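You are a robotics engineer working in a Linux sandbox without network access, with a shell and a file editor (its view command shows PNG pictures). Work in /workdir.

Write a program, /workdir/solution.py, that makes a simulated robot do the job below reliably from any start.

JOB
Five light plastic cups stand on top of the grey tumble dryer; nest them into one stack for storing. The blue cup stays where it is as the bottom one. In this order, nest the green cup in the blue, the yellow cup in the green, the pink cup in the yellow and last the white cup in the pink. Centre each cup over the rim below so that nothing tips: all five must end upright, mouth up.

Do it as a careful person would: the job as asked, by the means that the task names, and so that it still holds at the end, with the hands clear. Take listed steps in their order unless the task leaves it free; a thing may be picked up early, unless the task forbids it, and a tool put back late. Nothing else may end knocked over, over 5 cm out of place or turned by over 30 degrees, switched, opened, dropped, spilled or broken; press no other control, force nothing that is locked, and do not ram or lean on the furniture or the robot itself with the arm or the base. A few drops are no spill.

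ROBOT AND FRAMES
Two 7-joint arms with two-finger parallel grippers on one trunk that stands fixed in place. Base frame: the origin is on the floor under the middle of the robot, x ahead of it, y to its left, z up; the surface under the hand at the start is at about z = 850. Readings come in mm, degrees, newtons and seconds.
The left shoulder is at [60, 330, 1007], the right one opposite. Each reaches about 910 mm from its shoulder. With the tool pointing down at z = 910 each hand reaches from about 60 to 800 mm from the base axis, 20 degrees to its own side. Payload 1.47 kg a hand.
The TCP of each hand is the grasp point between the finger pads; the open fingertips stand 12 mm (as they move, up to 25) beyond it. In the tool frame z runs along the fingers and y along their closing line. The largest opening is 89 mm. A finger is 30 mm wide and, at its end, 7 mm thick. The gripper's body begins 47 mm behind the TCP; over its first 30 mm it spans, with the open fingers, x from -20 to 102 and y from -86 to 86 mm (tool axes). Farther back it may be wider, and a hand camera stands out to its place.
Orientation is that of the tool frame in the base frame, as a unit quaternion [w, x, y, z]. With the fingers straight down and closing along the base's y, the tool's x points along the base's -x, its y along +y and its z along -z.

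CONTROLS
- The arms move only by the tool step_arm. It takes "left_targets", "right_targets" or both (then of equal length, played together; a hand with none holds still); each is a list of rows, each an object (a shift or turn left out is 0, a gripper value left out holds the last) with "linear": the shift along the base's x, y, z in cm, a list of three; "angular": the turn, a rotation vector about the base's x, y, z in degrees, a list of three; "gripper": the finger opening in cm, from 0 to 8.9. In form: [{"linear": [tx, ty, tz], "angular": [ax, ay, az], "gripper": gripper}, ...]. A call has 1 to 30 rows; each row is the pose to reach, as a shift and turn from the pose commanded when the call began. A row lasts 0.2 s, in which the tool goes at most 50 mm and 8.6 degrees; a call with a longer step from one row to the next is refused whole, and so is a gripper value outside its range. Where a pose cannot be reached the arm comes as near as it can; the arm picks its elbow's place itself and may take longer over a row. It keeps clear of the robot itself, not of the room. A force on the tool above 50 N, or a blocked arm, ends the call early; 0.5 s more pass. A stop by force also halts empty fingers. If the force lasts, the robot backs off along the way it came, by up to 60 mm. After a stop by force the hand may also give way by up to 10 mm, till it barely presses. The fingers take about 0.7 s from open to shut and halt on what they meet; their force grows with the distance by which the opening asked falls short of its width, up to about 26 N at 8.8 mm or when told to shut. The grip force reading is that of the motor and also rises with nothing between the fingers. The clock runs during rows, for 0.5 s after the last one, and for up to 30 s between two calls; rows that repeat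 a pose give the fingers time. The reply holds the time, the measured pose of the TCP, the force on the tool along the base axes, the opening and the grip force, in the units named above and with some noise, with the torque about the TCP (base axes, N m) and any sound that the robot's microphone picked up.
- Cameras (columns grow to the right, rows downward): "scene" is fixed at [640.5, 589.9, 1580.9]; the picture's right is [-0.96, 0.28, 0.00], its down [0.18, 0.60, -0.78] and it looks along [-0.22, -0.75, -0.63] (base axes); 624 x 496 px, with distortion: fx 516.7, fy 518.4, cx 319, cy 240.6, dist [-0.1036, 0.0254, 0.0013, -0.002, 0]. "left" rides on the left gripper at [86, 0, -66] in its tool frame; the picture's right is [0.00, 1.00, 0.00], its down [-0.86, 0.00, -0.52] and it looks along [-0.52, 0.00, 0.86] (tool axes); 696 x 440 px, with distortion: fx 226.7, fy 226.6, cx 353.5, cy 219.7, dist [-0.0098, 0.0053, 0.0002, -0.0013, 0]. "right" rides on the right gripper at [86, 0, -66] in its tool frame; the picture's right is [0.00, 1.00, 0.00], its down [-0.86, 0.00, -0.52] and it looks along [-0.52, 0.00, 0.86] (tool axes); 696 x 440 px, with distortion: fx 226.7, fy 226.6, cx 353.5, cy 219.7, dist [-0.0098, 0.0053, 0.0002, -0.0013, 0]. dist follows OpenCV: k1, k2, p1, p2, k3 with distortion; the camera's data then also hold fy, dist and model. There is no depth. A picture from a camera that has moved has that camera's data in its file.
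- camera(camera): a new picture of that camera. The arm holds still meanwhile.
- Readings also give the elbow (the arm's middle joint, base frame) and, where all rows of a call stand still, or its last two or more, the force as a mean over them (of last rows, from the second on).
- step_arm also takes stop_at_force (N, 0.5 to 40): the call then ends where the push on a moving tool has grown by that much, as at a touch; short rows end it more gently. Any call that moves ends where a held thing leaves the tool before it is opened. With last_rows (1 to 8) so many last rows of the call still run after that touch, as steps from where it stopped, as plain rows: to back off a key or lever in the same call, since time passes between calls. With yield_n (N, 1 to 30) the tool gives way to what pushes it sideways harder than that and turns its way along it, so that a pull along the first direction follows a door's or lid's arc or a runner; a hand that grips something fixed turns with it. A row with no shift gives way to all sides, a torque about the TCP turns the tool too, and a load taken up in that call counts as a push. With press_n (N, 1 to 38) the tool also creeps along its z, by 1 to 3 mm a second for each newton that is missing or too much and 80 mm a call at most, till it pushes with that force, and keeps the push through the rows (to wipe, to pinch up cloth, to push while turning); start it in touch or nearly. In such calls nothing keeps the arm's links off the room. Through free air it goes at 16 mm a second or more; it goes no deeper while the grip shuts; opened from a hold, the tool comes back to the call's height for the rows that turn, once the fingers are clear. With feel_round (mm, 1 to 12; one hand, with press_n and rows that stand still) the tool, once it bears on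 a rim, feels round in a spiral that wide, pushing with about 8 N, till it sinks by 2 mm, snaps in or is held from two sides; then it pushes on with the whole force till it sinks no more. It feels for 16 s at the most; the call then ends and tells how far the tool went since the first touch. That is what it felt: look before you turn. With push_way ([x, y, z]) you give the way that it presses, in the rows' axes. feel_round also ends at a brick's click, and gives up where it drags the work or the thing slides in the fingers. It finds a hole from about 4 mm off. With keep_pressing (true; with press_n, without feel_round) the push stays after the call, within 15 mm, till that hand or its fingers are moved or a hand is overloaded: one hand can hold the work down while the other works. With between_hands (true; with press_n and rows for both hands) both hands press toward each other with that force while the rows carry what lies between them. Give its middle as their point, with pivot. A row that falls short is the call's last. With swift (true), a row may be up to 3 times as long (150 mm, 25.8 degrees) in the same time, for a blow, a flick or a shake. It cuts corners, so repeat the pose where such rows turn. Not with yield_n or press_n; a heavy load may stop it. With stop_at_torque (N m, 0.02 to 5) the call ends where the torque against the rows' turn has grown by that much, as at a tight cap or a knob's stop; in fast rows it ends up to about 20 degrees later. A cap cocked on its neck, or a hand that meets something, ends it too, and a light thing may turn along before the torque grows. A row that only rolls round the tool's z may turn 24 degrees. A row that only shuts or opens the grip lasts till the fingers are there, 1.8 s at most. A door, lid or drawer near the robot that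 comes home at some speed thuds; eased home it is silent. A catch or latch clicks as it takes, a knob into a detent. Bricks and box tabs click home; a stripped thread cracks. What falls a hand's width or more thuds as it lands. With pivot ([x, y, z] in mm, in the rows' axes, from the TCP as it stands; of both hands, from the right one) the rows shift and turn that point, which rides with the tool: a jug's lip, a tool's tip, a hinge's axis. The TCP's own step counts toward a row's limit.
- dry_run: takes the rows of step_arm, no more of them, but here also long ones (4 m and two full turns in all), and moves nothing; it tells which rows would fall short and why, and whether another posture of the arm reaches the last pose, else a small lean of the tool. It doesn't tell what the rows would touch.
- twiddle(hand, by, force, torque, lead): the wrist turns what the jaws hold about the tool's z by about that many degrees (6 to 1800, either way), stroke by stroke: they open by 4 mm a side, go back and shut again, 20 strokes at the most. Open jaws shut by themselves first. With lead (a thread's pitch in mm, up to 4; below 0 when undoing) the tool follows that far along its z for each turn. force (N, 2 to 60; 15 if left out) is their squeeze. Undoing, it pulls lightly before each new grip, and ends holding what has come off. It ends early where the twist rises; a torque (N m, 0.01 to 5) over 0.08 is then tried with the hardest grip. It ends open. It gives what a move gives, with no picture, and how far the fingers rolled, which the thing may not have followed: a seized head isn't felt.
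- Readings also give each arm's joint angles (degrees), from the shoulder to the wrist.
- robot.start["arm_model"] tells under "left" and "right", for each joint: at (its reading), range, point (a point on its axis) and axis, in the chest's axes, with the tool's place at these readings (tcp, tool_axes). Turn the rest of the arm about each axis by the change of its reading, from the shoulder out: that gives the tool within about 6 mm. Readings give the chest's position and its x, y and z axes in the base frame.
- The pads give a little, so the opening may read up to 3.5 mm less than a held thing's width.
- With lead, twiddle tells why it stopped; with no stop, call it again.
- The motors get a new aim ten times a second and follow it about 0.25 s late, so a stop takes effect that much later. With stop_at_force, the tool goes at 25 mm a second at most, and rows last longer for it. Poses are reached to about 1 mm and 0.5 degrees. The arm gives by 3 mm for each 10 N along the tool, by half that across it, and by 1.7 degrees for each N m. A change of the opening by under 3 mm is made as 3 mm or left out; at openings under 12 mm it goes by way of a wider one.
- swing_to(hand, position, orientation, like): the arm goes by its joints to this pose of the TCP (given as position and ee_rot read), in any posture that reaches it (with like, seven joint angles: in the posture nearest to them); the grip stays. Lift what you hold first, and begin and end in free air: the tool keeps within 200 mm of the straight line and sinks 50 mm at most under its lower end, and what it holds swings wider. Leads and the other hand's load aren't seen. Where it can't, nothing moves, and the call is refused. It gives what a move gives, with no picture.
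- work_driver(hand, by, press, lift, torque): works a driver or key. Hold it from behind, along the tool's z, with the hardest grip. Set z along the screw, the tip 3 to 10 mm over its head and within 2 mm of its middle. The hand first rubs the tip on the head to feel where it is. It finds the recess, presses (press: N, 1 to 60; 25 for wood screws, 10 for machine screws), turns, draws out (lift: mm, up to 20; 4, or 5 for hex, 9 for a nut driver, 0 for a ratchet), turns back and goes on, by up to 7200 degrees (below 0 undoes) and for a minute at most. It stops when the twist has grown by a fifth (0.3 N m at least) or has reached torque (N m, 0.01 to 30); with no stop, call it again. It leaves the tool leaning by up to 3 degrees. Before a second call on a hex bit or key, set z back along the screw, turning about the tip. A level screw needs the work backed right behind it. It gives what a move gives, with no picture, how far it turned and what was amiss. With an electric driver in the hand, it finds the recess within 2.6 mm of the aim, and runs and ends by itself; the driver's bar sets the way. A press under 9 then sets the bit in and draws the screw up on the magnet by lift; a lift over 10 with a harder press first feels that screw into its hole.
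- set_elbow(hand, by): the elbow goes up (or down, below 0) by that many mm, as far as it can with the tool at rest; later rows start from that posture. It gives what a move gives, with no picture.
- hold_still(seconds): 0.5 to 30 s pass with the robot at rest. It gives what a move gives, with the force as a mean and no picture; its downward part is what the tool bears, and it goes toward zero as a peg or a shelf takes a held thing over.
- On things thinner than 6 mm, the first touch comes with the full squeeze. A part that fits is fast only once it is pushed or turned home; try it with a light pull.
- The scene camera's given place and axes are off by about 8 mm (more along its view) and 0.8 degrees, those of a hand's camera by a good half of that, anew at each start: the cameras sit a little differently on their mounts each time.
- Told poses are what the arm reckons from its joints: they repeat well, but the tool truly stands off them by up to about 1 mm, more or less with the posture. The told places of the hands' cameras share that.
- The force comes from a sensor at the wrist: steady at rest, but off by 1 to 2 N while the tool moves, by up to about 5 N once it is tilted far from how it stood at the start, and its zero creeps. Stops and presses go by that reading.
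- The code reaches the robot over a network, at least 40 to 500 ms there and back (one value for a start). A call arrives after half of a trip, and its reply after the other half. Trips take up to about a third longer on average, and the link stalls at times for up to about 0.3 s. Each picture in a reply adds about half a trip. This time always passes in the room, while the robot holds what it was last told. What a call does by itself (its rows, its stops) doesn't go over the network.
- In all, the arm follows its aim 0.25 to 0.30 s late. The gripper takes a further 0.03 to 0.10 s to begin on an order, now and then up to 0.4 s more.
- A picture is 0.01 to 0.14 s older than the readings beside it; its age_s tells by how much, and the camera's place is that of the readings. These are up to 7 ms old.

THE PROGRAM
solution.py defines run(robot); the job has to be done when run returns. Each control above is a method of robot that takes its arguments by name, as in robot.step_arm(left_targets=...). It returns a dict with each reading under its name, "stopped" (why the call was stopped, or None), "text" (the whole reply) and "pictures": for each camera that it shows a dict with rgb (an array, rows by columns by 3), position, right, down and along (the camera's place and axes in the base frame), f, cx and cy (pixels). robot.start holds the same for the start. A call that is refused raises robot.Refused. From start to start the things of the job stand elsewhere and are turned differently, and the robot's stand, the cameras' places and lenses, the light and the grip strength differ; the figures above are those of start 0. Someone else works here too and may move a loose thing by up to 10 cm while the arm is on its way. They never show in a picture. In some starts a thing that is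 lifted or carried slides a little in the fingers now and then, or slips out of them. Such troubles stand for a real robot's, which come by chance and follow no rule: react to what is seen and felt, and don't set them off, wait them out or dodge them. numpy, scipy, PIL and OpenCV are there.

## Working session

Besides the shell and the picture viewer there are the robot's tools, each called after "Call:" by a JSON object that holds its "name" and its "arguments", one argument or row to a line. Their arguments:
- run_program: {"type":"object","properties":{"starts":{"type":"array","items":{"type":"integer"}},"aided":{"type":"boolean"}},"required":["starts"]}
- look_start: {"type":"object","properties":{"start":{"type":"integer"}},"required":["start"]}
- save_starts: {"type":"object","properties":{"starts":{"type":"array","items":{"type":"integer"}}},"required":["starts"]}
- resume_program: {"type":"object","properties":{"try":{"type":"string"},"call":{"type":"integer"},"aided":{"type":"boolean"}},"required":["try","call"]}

Start 0 reads:
t: 0.0
left_position: [372.3, 121.5, 1242.8]
left_ee_rot: [0.0, -0.001, 1.0, 0.0]
left_wrist_force: [0.0, 0.0, 0.0]
left_moment: [0.0, 0.0, 0.0]
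left_grip_width: 88.8
left_grasp_force: 0.0
left_joint angles: [44.7, -10.1, -9.0, 80.9, -1.7, 109.0, -144.6]
left_elbow: [64.9, 336.0, 1305.1]
right_position: [336.8, -199.9, 1237.1]
right_ee_rot: [0.0, 0.0, 1.0, 0.001]
right_wrist_force: [0.0, 0.0, 0.0]
right_moment: [0.0, 0.0, 0.0]
right_grip_width: 88.8
right_grasp_force: 0.1
right_joint angles: [76.3, -29.6, -29.7, 93.1, -15.3, 112.3, -136.1]
right_elbow: [60.1, -438.0, 1284.1]
chest position: [-0.3, 0.2, 1006.9]
chest axes: [[1.0, 0.0004, 0.0], [-0.0004, 1.0, 0.0], [0.0, 0.0, 1.0]]
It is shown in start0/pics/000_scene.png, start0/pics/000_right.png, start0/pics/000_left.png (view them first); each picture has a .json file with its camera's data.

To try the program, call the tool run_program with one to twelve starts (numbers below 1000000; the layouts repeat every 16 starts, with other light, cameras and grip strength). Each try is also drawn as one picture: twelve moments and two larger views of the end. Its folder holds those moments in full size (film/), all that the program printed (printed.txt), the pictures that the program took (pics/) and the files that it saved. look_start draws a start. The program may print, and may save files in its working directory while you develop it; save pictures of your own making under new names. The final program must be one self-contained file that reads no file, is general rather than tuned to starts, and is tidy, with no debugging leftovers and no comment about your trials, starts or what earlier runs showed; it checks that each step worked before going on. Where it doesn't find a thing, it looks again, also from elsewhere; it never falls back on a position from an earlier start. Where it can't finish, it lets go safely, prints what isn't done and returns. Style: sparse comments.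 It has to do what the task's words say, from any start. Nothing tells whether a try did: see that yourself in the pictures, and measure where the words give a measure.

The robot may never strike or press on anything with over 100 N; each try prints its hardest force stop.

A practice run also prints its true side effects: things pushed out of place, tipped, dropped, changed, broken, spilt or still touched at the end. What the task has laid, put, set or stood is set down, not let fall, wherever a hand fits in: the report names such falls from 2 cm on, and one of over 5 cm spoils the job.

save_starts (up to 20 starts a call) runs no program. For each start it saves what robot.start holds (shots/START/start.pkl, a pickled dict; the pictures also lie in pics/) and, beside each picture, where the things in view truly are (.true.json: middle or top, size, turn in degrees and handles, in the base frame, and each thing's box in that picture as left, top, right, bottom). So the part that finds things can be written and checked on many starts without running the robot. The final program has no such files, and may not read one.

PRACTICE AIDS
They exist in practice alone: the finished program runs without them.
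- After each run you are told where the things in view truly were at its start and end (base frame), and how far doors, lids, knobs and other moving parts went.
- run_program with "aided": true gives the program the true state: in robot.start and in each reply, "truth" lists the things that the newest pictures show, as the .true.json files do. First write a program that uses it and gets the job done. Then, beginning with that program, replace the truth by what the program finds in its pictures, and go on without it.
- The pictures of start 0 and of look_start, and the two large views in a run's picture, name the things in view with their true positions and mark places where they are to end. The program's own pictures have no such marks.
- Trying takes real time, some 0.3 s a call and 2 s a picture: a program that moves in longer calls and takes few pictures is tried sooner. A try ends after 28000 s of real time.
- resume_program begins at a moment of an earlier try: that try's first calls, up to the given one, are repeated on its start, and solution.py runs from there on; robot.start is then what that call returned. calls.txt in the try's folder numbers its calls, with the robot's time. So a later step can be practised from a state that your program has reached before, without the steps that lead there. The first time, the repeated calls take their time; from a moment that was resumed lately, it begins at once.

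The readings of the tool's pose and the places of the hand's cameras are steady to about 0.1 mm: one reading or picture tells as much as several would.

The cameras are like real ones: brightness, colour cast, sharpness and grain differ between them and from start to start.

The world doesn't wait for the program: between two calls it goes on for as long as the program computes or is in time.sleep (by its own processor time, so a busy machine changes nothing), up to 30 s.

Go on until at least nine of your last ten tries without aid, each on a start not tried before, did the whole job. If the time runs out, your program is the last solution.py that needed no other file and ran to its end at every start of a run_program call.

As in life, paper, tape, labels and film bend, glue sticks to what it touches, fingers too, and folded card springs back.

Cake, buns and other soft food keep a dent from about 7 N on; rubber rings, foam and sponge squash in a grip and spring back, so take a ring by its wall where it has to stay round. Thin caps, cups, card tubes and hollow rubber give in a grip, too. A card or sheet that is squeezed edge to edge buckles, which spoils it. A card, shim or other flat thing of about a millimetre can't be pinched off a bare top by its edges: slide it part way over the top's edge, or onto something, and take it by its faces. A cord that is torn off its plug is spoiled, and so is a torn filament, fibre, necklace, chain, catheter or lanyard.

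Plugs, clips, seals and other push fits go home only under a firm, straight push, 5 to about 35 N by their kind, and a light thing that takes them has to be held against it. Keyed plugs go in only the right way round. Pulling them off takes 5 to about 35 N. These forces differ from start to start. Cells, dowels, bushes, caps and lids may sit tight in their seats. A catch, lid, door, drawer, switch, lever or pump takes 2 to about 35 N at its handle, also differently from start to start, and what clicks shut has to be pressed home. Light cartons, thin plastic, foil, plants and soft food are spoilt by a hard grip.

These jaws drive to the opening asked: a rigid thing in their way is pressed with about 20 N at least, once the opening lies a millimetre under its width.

```bash
cd /workdir; ls -laR . | head -50; cat start0/pics/*.json; nproc; python3 -V
```

```text
.:
total 16
drwxr-xr-x  4 agent agent 4096 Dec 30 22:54 .
drwxr-xr-x 22 root  root  4096 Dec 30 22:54 ..
drwxr-xr-x  2 agent agent 4096 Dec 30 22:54 pics
drwxr-xr-x  3 agent agent 4096 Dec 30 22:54 start0

./pics:
total 8
drwxr-xr-x 2 agent agent 4096 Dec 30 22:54 .
drwxr-xr-x 4 agent agent 4096 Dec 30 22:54 ..

./start0:
total 12
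drwxr-xr-x 3 agent agent 4096 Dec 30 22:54 .
drwxr-xr-x 4 agent agent 4096 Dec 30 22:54 ..
drwxr-xr-x 2 agent agent 4096 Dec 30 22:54 pics

./start0/pics:
total 1216
drwxr-xr-x 2 agent agent   4096 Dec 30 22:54 .
drwxr-xr-x 3 agent agent   4096 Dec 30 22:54 ..
-rw-r--r-- 1 agent agent    268 Jan  1  1970 000_left.json
-rw-r--r-- 1 agent agent 384315 Jan  1  1970 000_left.png
-rw-r--r-- 1 agent agent    272 Jan  1  1970 000_right.json
-rw-r--r-- 1 agent agent 383179 Jan  1  1970 000_right.png
-rw-r--r-- 1 agent agent    274 Jan  1  1970 000_scene.json
-rw-r--r-- 1 agent agent 451263 Jan  1  1970 000_scene.png
{"position": [284.8, 121.8, 1309.6], "right": [-0.0008, 1.0, -0.0], "down": [0.8566, 0.0007, 0.516], "along": [0.516, 0.0003, -0.8566], "f": 226.7, "cx": 353.5, "cy": 219.7, "fy": 226.6, "dist": [-0.0098, 0.0053, 0.0002, -0.0013, 0], "model": "radial", "age_s": 0.028}{"position": [250.3, -199.9, 1302.7], "right": [-0.0007, 1.0, 0.001], "down": [0.8565, 0.0001, 0.5161], "along": [0.5161, 0.0013, -0.8565], "f": 226.7, "cx": 353.5, "cy": 219.7, "fy": 226.6, "dist": [-0.0098, 0.0053, 0.0002, -0.0013, 0], "model": "radial", "age_s": 0.041}{"position": [640.5, 589.9, 1580.9], "right": [-0.9592, 0.2828, 0.0], "down": [0.1776, 0.6024, -0.7782], "along": [-0.2201, -0.7464, -0.6281], "f": 516.7, "cx": 319.0, "cy": 240.6, "fy": 518.4, "dist": [-0.1036, 0.0254, 0.0013, -0.002, 0], "model": "radial", "age_s": 0.043}2
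Python 3.13.15
```

View /workdir/start0/pics/000_scene.png

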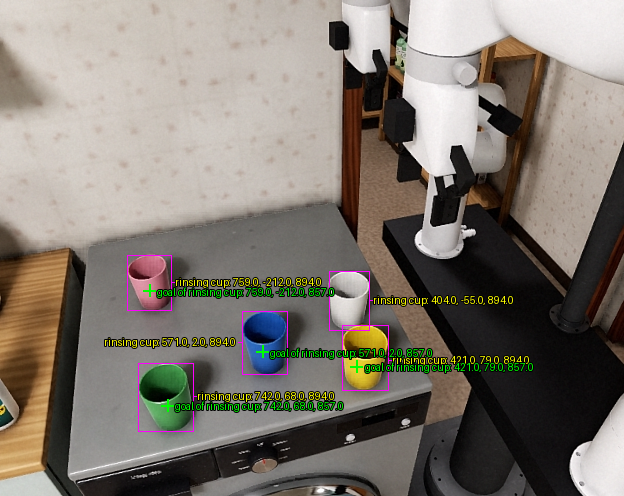

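View /workdir/start0/pics/000_right.png

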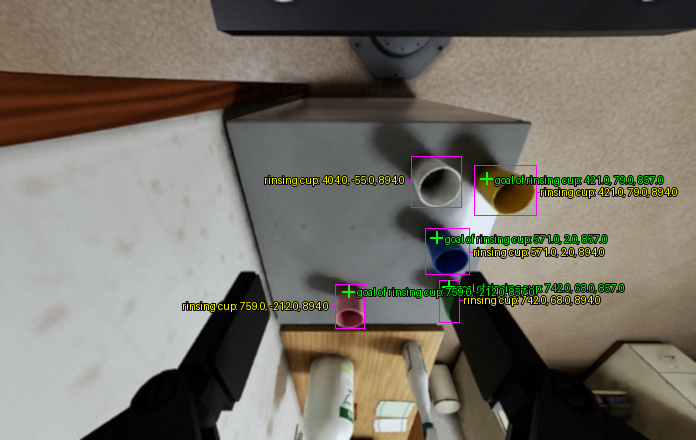

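View /workdir/start0/pics/000_left.png

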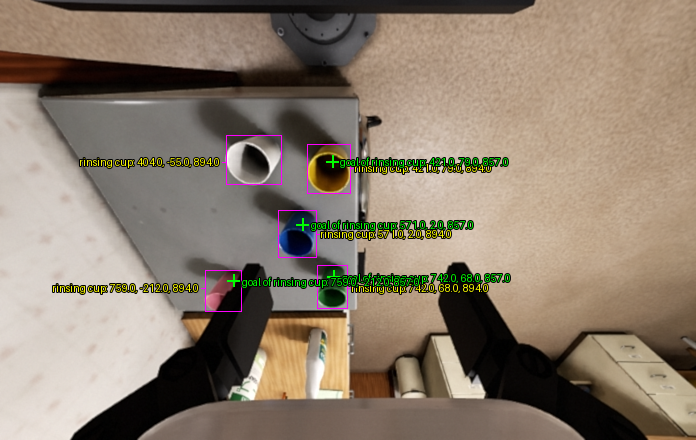

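Call:
{"name": "save_starts", "arguments": {
  "starts": [0,1,2,3,4,5,6,7,8,9,10,11,12,13,14,15]
}}

```text
shots/0: start.pkl, pics/000_scene.true.json, pics/000_right.true.json, pics/000_left.true.json
shots/1: start.pkl, pics/000_scene.true.json, pics/000_right.true.json, pics/000_left.true.json
shots/2: start.pkl, pics/000_scene.true.json, pics/000_right.true.json, pics/000_left.true.json
shots/3: start.pkl, pics/000_scene.true.json, pics/000_right.true.json, pics/000_left.true.json
shots/4: start.pkl, pics/000_scene.true.json, pics/000_right.true.json, pics/000_left.true.json
shots/5: start.pkl, pics/000_scene.true.json, pics/000_right.true.json, pics/000_left.true.json
shots/6: start.pkl, pics/000_scene.true.json, pics/000_right.true.json, pics/000_left.true.json
shots/7: start.pkl, pics/000_scene.true.json, pics/000_right.true.json, pics/000_left.true.json
shots/8: start.pkl, pics/000_scene.true.json, pics/000_right.true.json, pics/000_left.true.json
shots/9: start.pkl, pics/000_scene.true.json, pics/000_right.true.json, pics/000_left.true.json
shots/10: start.pkl, pics/000_scene.true.json, pics/000_right.true.json, pics/000_left.true.json
shots/11: start.pkl, pics/000_scene.true.json, pics/000_right.true.json, pics/000_left.true.json
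shots/12: start.pkl, pics/000_scene.true.json, pics/000_right.true.json, pics/000_left.true.json
shots/13: start.pkl, pics/000_scene.true.json, pics/000_right.true.json, pics/000_left.true.json
shots/14: start.pkl, pics/000_scene.true.json, pics/000_right.true.json, pics/000_left.true.json
shots/15: start.pkl, pics/000_scene.true.json, pics/000_right.true.json, pics/000_left.true.json
```

```bash
cd /workdir; ls -R shots | head -40; cat shots/0/pics/*.true.json
```

```text
shots:
0
1
10
11
12
13
14
15
2
3
4
5
6
7
8
9

shots/0:
pics
start.pkl

shots/0/pics:
000_left.json
000_left.png
000_left.true.json
000_right.json
000_right.png
000_right.true.json
000_scene.json
000_scene.png
000_scene.true.json

shots/1:
pics
start.pkl

shots/1/pics:
000_left.json
000_left.png
{"time_s": 0.0, "things": [{"name": "rinsing cup", "centre": [742.0, 68.0, 894.0], "size": [74.0, 72.0, 88.0], "yaw": 51.0, "tilt": 0, "foot_top_z": [850.0, 938.0], "box": [317, 265, 347, 308]}, {"name": "rinsing cup", "centre": [571.0, 2.0, 894.0], "size": [74.0, 72.0, 88.0], "yaw": -31.0, "tilt": 0, "foot_top_z": [850.0, 938.0], "box": [278, 210, 316, 257]}, {"name": "rinsing cup", "centre": [421.0, 79.0, 894.0], "size": [74.0, 72.0, 88.0], "yaw": -68.0, "tilt": 0, "foot_top_z": [850.0, 938.0], "box": [307, 144, 350, 193]}, {"name": "rinsing cup", "centre": [759.0, -212.0, 894.0], "size": [74.0, 72.0, 88.0], "yaw": -115.0, "tilt": 0, "foot_top_z": [850.0, 938.0], "box": [205, 270, 241, 311]}, {"name": "rinsing cup", "centre": [404.0, -55.0, 894.0], "size": [74.0, 72.0, 88.0], "yaw": -9.0, "tilt": 0, "foot_top_z": [850.0, 938.0], "box": [226, 135, 281, 184]}]}{"time_s": 0.0, "things": [{"name": "rinsing cup", "centre": [742.0, 68.0, 894.0], "size": [74.0, 72.0, 88.0], "yaw": 51.0, "tilt": 0, "foot_top_z": [850.0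, 938.0], "box": [439, 280, 459, 322]}, {"name": "rinsing cup", "centre": [571.0, 2.0, 894.0], "size": [74.0, 72.0, 88.0], "yaw": -31.0, "tilt": 0, "foot_top_z": [850.0, 938.0], "box": [425, 228, 469, 274]}, {"name": "rinsing cup", "centre": [421.0, 79.0, 894.0], "size": [74.0, 72.0, 88.0], "yaw": -68.0, "tilt": 0, "foot_top_z": [850.0, 938.0], "box": [474, 165, 536, 215]}, {"name": "rinsing cup", "centre": [759.0, -212.0, 894.0], "size": [74.0, 72.0, 88.0], "yaw": -115.0, "tilt": 0, "foot_top_z": [850.0, 938.0], "box": [335, 284, 364, 328]}, {"name": "rinsing cup", "centre": [404.0, -55.0, 894.0], "size": [74.0, 72.0, 88.0], "yaw": -9.0, "tilt": 0, "foot_top_z": [850.0, 938.0], "box": [411, 156, 461, 207]}]}{"time_s": 0.0, "things": [{"name": "rinsing cup", "centre": [742.0, 68.0, 894.0], "size": [74.0, 72.0, 88.0], "yaw": 51.0, "tilt": 0, "foot_top_z": [850.0, 938.0], "box": [138, 363, 193, 431]}, {"name": "rinsing cup", "centre": [571.0, 2.0, 894.0], "size": [74.0, 72.0, 88.0], "yaw": -31.0, "tilt": 0, "foot_top_z": [850.0, 938.0], "box": [242, 311, 287, 374]}, {"name": "rinsing cup", "centre": [421.0, 79.0, 894.0], "size": [74.0, 72.0, 88.0], "yaw": -68.0, "tilt": 0, "foot_top_z": [850.0, 938.0], "box": [342, 325, 388, 390]}, {"name": "rinsing cup", "centre": [759.0, -212.0, 894.0], "size": [74.0, 72.0, 88.0], "yaw": -115.0, "tilt": 0, "foot_top_z": [850.0, 938.0], "box": [127, 255, 171, 310]}, {"name": "rinsing cup", "centre": [404.0, -55.0, 894.0], "size": [74.0, 72.0, 88.0], "yaw": -9.0, "tilt": 0, "foot_top_z": [850.0, 938.0], "box": [329, 271, 369, 330]}]}
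```

```bash
cd /workdir; cat > /tmp/a.py <<'E'
import pickle, json, numpy as np, cv2
for s in range(16):
    d=pickle.load(open(f'shots/{s}/start.pkl','rb'))
    if s==0:
        for k,v in d.items():
            if k!='pictures': print(k, v)
        for k,v in d['pictures'].items(): print(k,{a:(b if a!='rgb' else b.shape) for a,b in v.items()})
    print('---',s,d['left_position'],d['right_position'],d['left_ee_rot'],d['right_ee_rot'],d['pictures']['scene']['position'], d['pictures']['scene']['rgb'].shape, d['pictures']['left']['f'])
    for c in ['scene','left','right']:
        t=json.load(open(f'shots/{s}/pics/000_{c}.true.json'))
        print(c,len(t['things']),end=' ')
        if c=='scene':
            print()
            for x in t['things']: print('   ',x['name'],x['centre'],x['size'],x['foot_top_z'])
    print()
for c in ['scene','left','right']:
    ims=[cv2.imread(f'shots/{s}/pics/000_{c}.png') for s in range(16)]
    ims=[cv2.resize(i,(ims[0].shape[1],ims[0].shape[0])) for i in ims]
    for h in range(2):
        m=np.vstack([np.hstack(ims[h*8+r*3:min(h*8+r*3+3,h*8+8)]+([np.zeros_like(ims[0])] if r==2 else [])) for r in range(3)])
        cv2.imwrite(f'/tmp/m_{c}{h}.png',m)
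E
python3 /tmp/a.py
```

```text
stopped None
text t: 0.0
left_position: [372.3, 121.5, 1242.8]
left_ee_rot: [0.0, -0.001, 1.0, 0.0]
left_wrist_force: [0.0, 0.0, 0.0]
left_moment: [0.0, 0.0, 0.0]
left_grip_width: 88.8
left_grasp_force: 0.0
left_joint angles: [44.7, -10.1, -9.0, 80.9, -1.7, 109.0, -144.6]
left_elbow: [64.9, 336.0, 1305.1]
right_position: [336.8, -199.9, 1237.1]
right_ee_rot: [0.0, 0.0, 1.0, 0.001]
right_wrist_force: [0.0, 0.0, 0.0]
right_moment: [0.0, 0.0, 0.0]
right_grip_width: 88.8
right_grasp_force: 0.1
right_joint angles: [76.3, -29.6, -29.7, 93.1, -15.3, 112.3, -136.1]
right_elbow: [60.1, -438.0, 1284.1]
chest position: [-0.3, 0.2, 1006.9]
chest axes: [[1.0, 0.0004, 0.0], [-0.0004, 1.0, 0.0], [0.0, 0.0, 1.0]]
t 0.0
left_position [372.3, 121.5, 1242.8]
left_ee_rot [0.0, -0.001, 1.0, 0.0]
left_wrist_force [0.0, 0.0, 0.0]
left_moment [0.0, 0.0, 0.0]
left_grip_width 88.8
left_grasp_force 0.0
left_joint angles [44.7, -10.1, -9.0, 80.9, -1.7, 109.0, -144.6]
left_elbow [64.9, 336.0, 1305.1]
right_position [336.8, -199.9, 1237.1]
right_ee_rot [0.0, 0.0, 1.0, 0.001]
right_wrist_force [0.0, 0.0, 0.0]
right_moment [0.0, 0.0, 0.0]
right_grip_width 88.8
right_grasp_force 0.1
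right_joint angles [76.3, -29.6, -29.7, 93.1, -15.3, 112.3, -136.1]
right_elbow [60.1, -438.0, 1284.1]
chest position [-0.3, 0.2, 1006.9]
chest axes [[1.0, 0.0004, 0.0], [-0.0004, 1.0, 0.0], [0.0, 0.0, 1.0]]
arm_model {'left': {'at': [44.69, -10.12, -8.97, 80.94, -1.67, 109.05, -144.63], 'range': [[-175.0, 175.0], [-116.0, 118.0], [-175.0, 175.0], [-3.0, 181.0], [-175.0, 175.0], [-95.0, 178.0], [-175.0, 175.0]], 'point': [[60.0, 330.0, 0.0], [60.0, 330.0, 0.0], [23.4, 366.2, 288.4], [65.4, 336.1, 297.6], [310.2, 165.4, 482.6], [310.2, 165.4, 482.6], [372.3, 121.5, 385.6]], 'axis': [[0.0, 0.0, -1.0], [0.7033, 0.7109, 0.0], [0.125, -0.1236, -0.9844], [0.5856, 0.8101, -0.0274], [-0.7712, 0.5465, -0.3265], [0.5781, 0.816, 0.0002], [-0.0002, -0.0001, 1.0]], 'slides': [False, False, False, False, False, False, False], 'tcp': [372.3, 121.5, 235.8], 'tool_axes': [[-1.0, -0.0009, -0.0002], [-0.0009, 1.0, 0.0001], [0.0002, 0.0001, -1.0]]}, 'right': {'at': [76.26, -29.64, -29.66, 93.14, -15.32, 112.35, -136.06], 'range': [[-175.0, 175.0], [-116.0, 118.0], [-175.0, 175.0], [-3.0, 181.0], [-175.0, 175.0], [-95.0, 178.0], [-175.0, 175.0]], 'point': [[60.0, -330.0, 0.0], [60.0, -330.0, 0.0], [25.6, -470.8, 254.7], [60.2, -438.4, 277.2], [281.9, -253.3, 476.9], [281.9, -253.3, 476.9], [336.7, -200.4, 380.0]], 'axis': [[0.0, 0.0, 1.0], [-0.9714, 0.2374, 0.0], [-0.1174, -0.4804, 0.8691], [-0.742, 0.6242, 0.2448], [0.6655, 0.6415, 0.3814], [-0.6942, 0.7198, 0.0006], [0.0006, 0.0014, -1.0]], 'slides': [False, False, False, False, False, False, False], 'tcp': [336.8, -200.2, 230.3], 'tool_axes': [[-1.0, -0.0004, -0.0006], [-0.0004, 1.0, 0.0014], [0.0006, 0.0014, -1.0]]}}
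scene {'position': array([ 640.5,  589.9, 1580.9]), 'right': array([-0.9592,  0.2828,  0.    ]), 'down': array([ 0.1776,  0.6024, -0.7782]), 'along': array([-0.2201, -0.7464, -0.6281]), 'f': 516.7, 'cx': 319.0, 'cy': 240.6, 'fy': 518.4, 'dist': array([-0.1036,  0.0254,  0.0013, -0.002 ,  0.    ]), 'model': 'radial', 'age_s': 0.043, 'rgb': (496, 624, 3)}
right {'position': array([ 250.3, -199.9, 1302.7]), 'right': array([-7.e-04,  1.e+00,  1.e-03]), 'down': array([8.565e-01, 1.000e-04, 5.161e-01]), 'along': array([ 0.5161,  0.0013, -0.8565]), 'f': 226.7, 'cx': 353.5, 'cy': 219.7, 'fy': 226.6, 'dist': array([-0.0098,  0.0053,  0.0002, -0.0013,  0.    ]), 'model': 'radial', 'age_s': 0.041, 'rgb': (440, 696, 3)}
left {'position': array([ 284.8,  121.8, 1309.6]), 'right': array([-8.e-04,  1.e+00, -0.e+00]), 'down': array([8.566e-01, 7.000e-04, 5.160e-01]), 'along': array([ 5.160e-01,  3.000e-04, -8.566e-01]), 'f': 226.7, 'cx': 353.5, 'cy': 219.7, 'fy': 226.6, 'dist': array([-0.0098,  0.0053,  0.0002, -0.0013,  0.    ]), 'model': 'radial', 'age_s': 0.028, 'rgb': (440, 696, 3)}
--- 0 [372.3, 121.5, 1242.8] [336.8, -199.9, 1237.1] [0.0, -0.001, 1.0, 0.0] [0.0, 0.0, 1.0, 0.001] [ 640.5  589.9 1580.9] (496, 624, 3) 226.7
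scene 5 
    rinsing cup [742.0, 68.0, 894.0] [74.0, 72.0, 88.0] [850.0, 938.0]
    rinsing cup [571.0, 2.0, 894.0] [74.0, 72.0, 88.0] [850.0, 938.0]
    rinsing cup [421.0, 79.0, 894.0] [74.0, 72.0, 88.0] [850.0, 938.0]
    rinsing cup [759.0, -212.0, 894.0] [74.0, 72.0, 88.0] [850.0, 938.0]
    rinsing cup [404.0, -55.0, 894.0] [74.0, 72.0, 88.0] [850.0, 938.0]
left 5 right 5 
--- 1 [364.0, 144.8, 1231.6] [350.0, -174.7, 1209.8] [0.0, 0.001, 1.0, 0.001] [0.001, -0.002, 1.0, 0.001] [ 674.9 -627.  1658.5] (496, 624, 3) 226.7
scene 6 
    rinsing cup [658.0, 221.0, 894.0] [74.0, 72.0, 88.0] [850.0, 938.0]
    rinsing cup [684.0, 3.0, 894.0] [74.0, 72.0, 88.0] [850.0, 938.0]
    rinsing cup [630.0, -286.0, 894.0] [74.0, 72.0, 88.0] [850.0, 938.0]
    rinsing cup [785.0, 189.0, 894.0] [74.0, 72.0, 88.0] [850.0, 938.0]
    rinsing cup [738.0, -277.0, 894.0] [74.0, 72.0, 88.0] [850.0, 938.0]Traceback (most recent call last):
  File "/tmp/a.py", line 14, in <module>
    for x in t['things']: print('   ',x['name'],x['centre'],x['size'],x['foot_top_z'])
                                                            ~^^^^^^^^
KeyError: 'size'
```

View /tmp/m_scene0.png

```text
The path /tmp/m_scene0.png does not exist. Please provide a valid path.
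```

View /tmp/m_scene1.png

```text
The path /tmp/m_scene1.png does not exist. Please provide a valid path.
```

```bash
cd /workdir; sed -i "s/print('   ',x\['name'\],x\['centre'\],x\['size'\],x\['foot_top_z'\])/print('   ',*[x[k] for k in x if k not in ('box',)])/; s/if s==0:/if s==-1:/" /tmp/a.py; python3 /tmp/a.py
```

```text
--- 0 [372.3, 121.5, 1242.8] [336.8, -199.9, 1237.1] [0.0, -0.001, 1.0, 0.0] [0.0, 0.0, 1.0, 0.001] [ 640.5  589.9 1580.9] (496, 624, 3) 226.7
scene 5 
    rinsing cup [742.0, 68.0, 894.0] [74.0, 72.0, 88.0] 51.0 0 [850.0, 938.0]
    rinsing cup [571.0, 2.0, 894.0] [74.0, 72.0, 88.0] -31.0 0 [850.0, 938.0]
    rinsing cup [421.0, 79.0, 894.0] [74.0, 72.0, 88.0] -68.0 0 [850.0, 938.0]
    rinsing cup [759.0, -212.0, 894.0] [74.0, 72.0, 88.0] -115.0 0 [850.0, 938.0]
    rinsing cup [404.0, -55.0, 894.0] [74.0, 72.0, 88.0] -9.0 0 [850.0, 938.0]
left 5 right 5 
--- 1 [364.0, 144.8, 1231.6] [350.0, -174.7, 1209.8] [0.0, 0.001, 1.0, 0.001] [0.001, -0.002, 1.0, 0.001] [ 674.9 -627.  1658.5] (496, 624, 3) 226.7
scene 6 
    rinsing cup [658.0, 221.0, 894.0] [74.0, 72.0, 88.0] 6.0 0 [850.0, 938.0]
    rinsing cup [684.0, 3.0, 894.0] [74.0, 72.0, 88.0] 92.0 0 [850.0, 938.0]
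    rinsing cup [630.0, -286.0, 894.0] [74.0, 72.0, 88.0] -51.0 0 [850.0, 938.0]
    rinsing cup [785.0, 189.0, 894.0] [74.0, 72.0, 88.0] 13.0 0 [850.0, 938.0]
    rinsing cup [738.0, -277.0, 894.0] [74.0, 72.0, 88.0] -180.0 0 [850.0, 938.0]
    spray bottle trigger [650.0, 437.0, 1075.0] [[650.0, 444.0, 1070.0]] turns [-1.0, 0.0, 0.0] [650.0, 433.0, 1098.0] -0.0 [0.0, 20.0]
left 6 right 6 
--- 2 [334.3, 622.0, 1156.5] [356.8, -162.0, 1253.0] [0.001, 0.002, 1.0, -0.001] [0.0, 0.0, 1.0, 0.001] [ 837.7  654.4 1741.9] (496, 624, 3) 226.7
scene 5 
    rinsing cup [681.0, 286.0, 894.0] [74.0, 72.0, 88.0] 83.0 0 [850.0, 938.0]
    rinsing cup [538.0, 45.0, 894.0] [74.0, 72.0, 88.0] -160.0 0 [850.0, 938.0]
    rinsing cup [354.0, -24.0, 894.0] [74.0, 72.0, 88.0] -19.0 0 [850.0, 938.0]
    rinsing cup [678.0, -43.0, 894.0] [74.0, 72.0, 88.0] -156.0 0 [850.0, 938.0]
    rinsing cup [617.0, -168.0, 894.0] [74.0, 72.0, 88.0] 23.0 0 [850.0, 938.0]
left 5 right 5 
--- 3 [332.5, 207.4, 1217.8] [373.4, -117.6, 1207.0] [0.0, -0.001, 1.0, 0.001] [0.002, -0.001, 1.0, 0.0] [ 997.6  630.1 1492.3] (496, 624, 3) 226.7
scene 5 
    rinsing cup [699.0, 295.0, 894.0] [74.0, 72.0, 88.0] -107.0 0 [850.0, 938.0]
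    rinsing cup [631.0, 17.0, 894.0] [74.0, 72.0, 88.0] -50.0 0 [850.0, 938.0]
    rinsing cup [492.0, 24.0, 894.0] [74.0, 72.0, 88.0] 136.0 0 [850.0, 938.0]
    rinsing cup [828.0, 15.0, 894.0] [74.0, 72.0, 88.0] -136.0 0 [850.0, 938.0]
    rinsing cup [531.0, -107.0, 894.0] [74.0, 72.0, 88.0] -41.0 0 [850.0, 938.0]
left 5 right 5 
--- 4 [365.2, 140.9, 1219.2] [364.3, -144.1, 1184.2] [0.0, 0.0, 1.0, -0.001] [0.0, 0.003, 1.0, 0.002] [ 785.2  608.6 1554.1] (496, 624, 3) 226.7
scene 5 
    rinsing cup [642.0, 111.0, 894.0] [74.0, 72.0, 88.0] 71.0 0 [850.0, 938.0]
    rinsing cup [556.0, -12.0, 894.0] [74.0, 72.0, 88.0] 171.0 0 [850.0, 938.0]
    rinsing cup [496.0, 121.0, 894.0] [74.0, 72.0, 88.0] 164.0 0 [850.0, 938.0]
    rinsing cup [804.0, -180.0, 894.0] [74.0, 72.0, 88.0] -57.0 0 [850.0, 938.0]
    rinsing cup [506.0, -160.0, 894.0] [74.0, 72.0, 88.0] 47.0 0 [850.0, 938.0]
left 5 right 5 
--- 5 [378.3, 99.8, 1218.7] [317.7, -228.8, 1205.0] [0.0, -0.001, 1.0, 0.001] [0.0, -0.001, 1.0, 0.0] [ 750.3  719.4 1974.9] (496, 624, 3) 226.7
scene 5 
    rinsing cup [798.0, 74.0, 894.0] [74.0, 72.0, 88.0] -133.0 0 [850.0, 938.0]
    rinsing cup [550.0, -71.0, 894.0] [74.0, 72.0, 88.0] -12.0 0 [850.0, 938.0]
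    rinsing cup [410.0, 31.0, 894.0] [74.0, 72.0, 88.0] -82.0 0 [850.0, 938.0]
    rinsing cup [832.0, -342.0, 894.0] [74.0, 72.0, 88.0] 37.0 0 [850.0, 938.0]
    rinsing cup [472.0, -267.0, 894.0] [74.0, 72.0, 88.0] -153.0 0 [850.0, 938.0]
left 5 right 5 
--- 6 [366.2, 136.6, 1188.3] [363.6, -145.3, 1214.3] [0.0, 0.003, 1.0, -0.001] [-0.001, 0.001, 1.0, 0.0] [ 302.6 -632.8 1585.9] (496, 624, 3) 226.7
scene 6 
    rinsing cup [556.0, 144.0, 894.0] [74.0, 72.0, 88.0] 45.0 0 [850.0, 938.0]
    rinsing cup [736.0, 100.0, 894.0] [74.0, 72.0, 88.0] 85.0 0 [850.0, 938.0]
    rinsing cup [576.0, -226.0, 894.0] [74.0, 72.0, 88.0] 172.0 0 [850.0, 938.0]
    rinsing cup [843.0, 210.0, 894.0] [74.0, 72.0, 88.0] -124.0 0 [850.0, 938.0]
    rinsing cup [834.0, -118.0, 894.0] [74.0, 72.0, 88.0] 14.0 0 [850.0, 938.0]
    spray bottle trigger [650.0, 436.0, 1075.0] [[650.0, 443.0, 1070.0]] turns [-1.0, 0.0, 0.0] [650.0, 432.0, 1098.0] -0.0 [0.0, 20.0]
left 6 right 6 
--- 7 [326.4, 216.3, 1215.1] [372.6, -120.1, 1150.8] [0.0, 0.0, 1.0, 0.0] [0.0, 0.0, 1.0, 0.0] [ 904.2  561.4 1706.8] (496, 624, 3) 226.7
scene 7 
    rinsing cup [530.0, 168.0, 894.0] [74.0, 72.0, 88.0] -104.0 0 [850.0, 938.0]
    rinsing cup [596.0, 33.0, 894.0] [74.0, 72.0, 88.0] 58.0 0 [850.0, 938.0]
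    rinsing cup [443.0, 66.0, 894.0] [74.0, 72.0, 88.0] 85.0 0 [850.0, 938.0]
    rinsing cup [785.0, 192.0, 894.0] [74.0, 72.0, 88.0] -74.0 0 [850.0, 938.0]
    rinsing cup [651.0, -292.0, 894.0] [74.0, 72.0, 88.0] 123.0 0 [850.0, 938.0]
    tumble dryer start button [296.0, -6.0, 760.0] [[295.0, -5.0, 760.0]] slides [0.71, -0.71, 0.0] -0.0 [0.0, 2.0]
    tumble dryer power button [370.0, 68.0, 760.0] [[369.0, 69.0, 760.0]] slides [0.71, -0.71, 0.0] -0.0 [0.0, 2.0]
left 7 right 7 
--- 8 [339.7, 194.5, 1212.2] [371.4, -123.8, 1167.0] [0.0, 0.0, 1.0, 0.0] [0.0, -0.001, 1.0, 0.0] [ 980.5  441.7 1709. ] (496, 624, 3) 226.7
scene 5 
    rinsing cup [540.0, 246.0, 894.0] [74.0, 72.0, 88.0] -4.0 0 [850.0, 938.0]
    rinsing cup [629.0, -5.0, 894.0] [74.0, 72.0, 88.0] -136.0 0 [850.0, 938.0]
    rinsing cup [388.0, 4.0, 894.0] [74.0, 72.0, 88.0] -123.0 0 [850.0, 938.0]
    rinsing cup [883.0, -26.0, 894.0] [74.0, 72.0, 88.0] -153.0 0 [850.0, 938.0]
    rinsing cup [532.0, -161.0, 894.0] [74.0, 72.0, 88.0] 156.0 0 [850.0, 938.0]
left 5 right 5 
--- 9 [374.2, 116.7, 1237.4] [358.2, -159.2, 1211.3] [0.001, -0.001, 1.0, -0.001] [0.0, -0.001, 1.0, 0.0] [ 798.6  490.3 1574.9] (496, 624, 3) 226.7
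scene 5 
    rinsing cup [780.0, 61.0, 894.0] [74.0, 72.0, 88.0] 168.0 0 [850.0, 938.0]
    rinsing cup [650.0, -39.0, 894.0] [74.0, 72.0, 88.0] -151.0 0 [850.0, 938.0]
    rinsing cup [489.0, 20.0, 894.0] [74.0, 72.0, 88.0] -108.0 0 [850.0, 938.0]
    rinsing cup [825.0, -94.0, 894.0] [74.0, 72.0, 88.0] 161.0 0 [850.0, 938.0]
    rinsing cup [472.0, -295.0, 894.0] [74.0, 72.0, 88.0] 140.0 0 [850.0, 938.0]
left 5 right 5 
--- 10 [375.7, 110.5, 1224.6] [365.7, -140.7, 1209.5] [-0.001, 0.0, 1.0, -0.001] [0.0, 0.0, 1.0, 0.0] [ 710.7  454.7 1681.3] (496, 624, 3) 226.7
scene 5 
    rinsing cup [778.0, 88.0, 894.0] [74.0, 72.0, 88.0] -104.0 0 [850.0, 938.0]
    rinsing cup [715.0, -35.0, 894.0] [74.0, 72.0, 88.0] -45.0 0 [850.0, 938.0]
    rinsing cup [597.0, 36.0, 894.0] [74.0, 72.0, 88.0] 136.0 0 [850.0, 938.0]
    rinsing cup [905.0, -109.0, 894.0] [74.0, 72.0, 88.0] 163.0 0 [850.0, 938.0]
    rinsing cup [694.0, -197.0, 894.0] [74.0, 72.0, 88.0] -162.0 0 [850.0, 938.0]
left 5 right 5 
--- 11 [379.8, 92.4, 1221.9] [325.7, -217.2, 1256.8] [0.001, 0.0, 1.0, 0.0] [0.001, -0.001, 1.0, 0.0] [ 652.4  386.1 1692.1] (496, 624, 3) 226.7
scene 5 
    rinsing cup [798.0, 18.0, 894.0] [74.0, 72.0, 88.0] 162.0 0 [850.0, 938.0]
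    rinsing cup [654.0, -86.0, 894.0] [74.0, 72.0, 88.0] 148.0 0 [850.0, 938.0]
    rinsing cup [575.0, 35.0, 894.0] [74.0, 72.0, 88.0] -39.0 0 [850.0, 938.0]
    rinsing cup [814.0, -213.0, 894.0] [74.0, 72.0, 88.0] -4.0 0 [850.0, 938.0]
    rinsing cup [377.0, -345.0, 894.0] [74.0, 72.0, 88.0] -66.0 0 [850.0, 938.0]
left 5 right 5 
--- 12 [359.5, 156.4, 1158.9] [358.2, -158.0, 1174.8] [-0.001, 0.0, 1.0, 0.001] [0.0, 0.0, 1.0, 0.0] [ 794.3  529.9 1708.6] (496, 624, 3) 226.7
scene 8 
    rinsing cup [542.0, 139.0, 894.0] [74.0, 72.0, 88.0] 93.0 0 [850.0, 938.0]
    rinsing cup [626.0, 1.0, 894.0] [74.0, 72.0, 88.0] -26.0 0 [850.0, 938.0]
    rinsing cup [371.0, -29.0, 894.0] [74.0, 72.0, 88.0] 39.0 0 [850.0, 938.0]
    rinsing cup [824.0, 78.0, 894.0] [74.0, 72.0, 88.0] 103.0 0 [850.0, 938.0]
    rinsing cup [530.0, -197.0, 894.0] [74.0, 72.0, 88.0] 24.0 0 [850.0, 938.0]
    tumble dryer program dial [474.0, 183.0, 776.0] [[473.0, 185.0, 776.0]] turns [0.71, -0.71, 0.0] [482.0, 176.0, 776.0] -0.0 [0.0, 315.0]
    tumble dryer power button [370.0, 68.0, 760.0] [[369.0, 69.0, 760.0]] slides [0.71, -0.71, 0.0] -0.0 [0.0, 2.0]
    tumble dryer start button [296.0, -6.0, 760.0] [[295.0, -5.0, 760.0]] slides [0.71, -0.71, 0.0] -0.0 [0.0, 2.0]
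left 8 right 8 
--- 13 [365.1, 143.1, 1157.0] [356.7, -161.1, 1206.1] [0.001, 0.0, 1.0, 0.0] [0.0, 0.001, 1.0, 0.0] [ 737.1  608.2 1529.3] (496, 624, 3) 226.7
scene 7 
    rinsing cup [639.0, 49.0, 894.0] [74.0, 72.0, 88.0] -48.0 0 [850.0, 938.0]
    rinsing cup [747.0, -87.0, 894.0] [74.0, 72.0, 88.0] 109.0 0 [850.0, 938.0]
    rinsing cup [588.0, -214.0, 894.0] [74.0, 72.0, 88.0] -167.0 0 [850.0, 938.0]
    rinsing cup [815.0, 125.0, 894.0] [74.0, 72.0, 88.0] 27.0 0 [850.0, 938.0]
    rinsing cup [822.0, -261.0, 894.0] [74.0, 72.0, 88.0] -58.0 0 [850.0, 938.0]
    spray bottle trigger [650.0, 336.0, 1075.0] [[650.0, 343.0, 1070.0]] turns [-1.0, 0.0, 0.0] [650.0, 332.0, 1098.0] -0.0 [0.0, 20.0]
    spray bottle [650.0, 300.0, 985.0] [111.0, 58.0, 270.0] -90.0 0 [850.0, 1120.0]
left 7 right 7 
--- 14 [352.9, 169.9, 1182.6] [354.7, -166.5, 1190.3] [0.0, 0.0, 1.0, 0.0] [0.0, 0.0, 1.0, 0.0] [ 903.7  481.1 1598.7] (496, 624, 3) 226.7
scene 6 
    rinsing cup [713.0, 184.0, 894.0] [74.0, 72.0, 88.0] 40.0 0 [850.0, 938.0]
    rinsing cup [630.0, -15.0, 894.0] [74.0, 72.0, 88.0] -176.0 0 [850.0, 938.0]
    rinsing cup [489.0, -99.0, 894.0] [74.0, 72.0, 88.0] 120.0 0 [850.0, 938.0]
    rinsing cup [769.0, 19.0, 894.0] [74.0, 72.0, 88.0] 55.0 0 [850.0, 938.0]
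    rinsing cup [678.0, -179.0, 894.0] [74.0, 72.0, 88.0] -43.0 0 [850.0, 938.0]
    tumble dryer start button [367.0, -77.0, 760.0] [[366.0, -76.0, 760.0]] slides [0.71, -0.71, 0.0] -0.0 [0.0, 2.0]
left 6 right 6 
--- 15 [345.7, 184.2, 1211.1] [352.3, -172.2, 1203.0] [0.0, 0.0, 1.0, 0.001] [0.0, 0.001, 1.0, 0.002] [1042.4  480.3 1546.8] (496, 624, 3) 226.7
scene 5 
    rinsing cup [725.0, 223.0, 894.0] [74.0, 72.0, 88.0] -53.0 0 [850.0, 938.0]
    rinsing cup [676.0, -37.0, 894.0] [74.0, 72.0, 88.0] -145.0 0 [850.0, 938.0]
    rinsing cup [496.0, -45.0, 894.0] [74.0, 72.0, 88.0] 64.0 0 [850.0, 938.0]
    rinsing cup [834.0, -62.0, 894.0] [74.0, 72.0, 88.0] 88.0 0 [850.0, 938.0]
    rinsing cup [631.0, -242.0, 894.0] [74.0, 72.0, 88.0] 30.0 0 [850.0, 938.0]
left 5 right 5 
```

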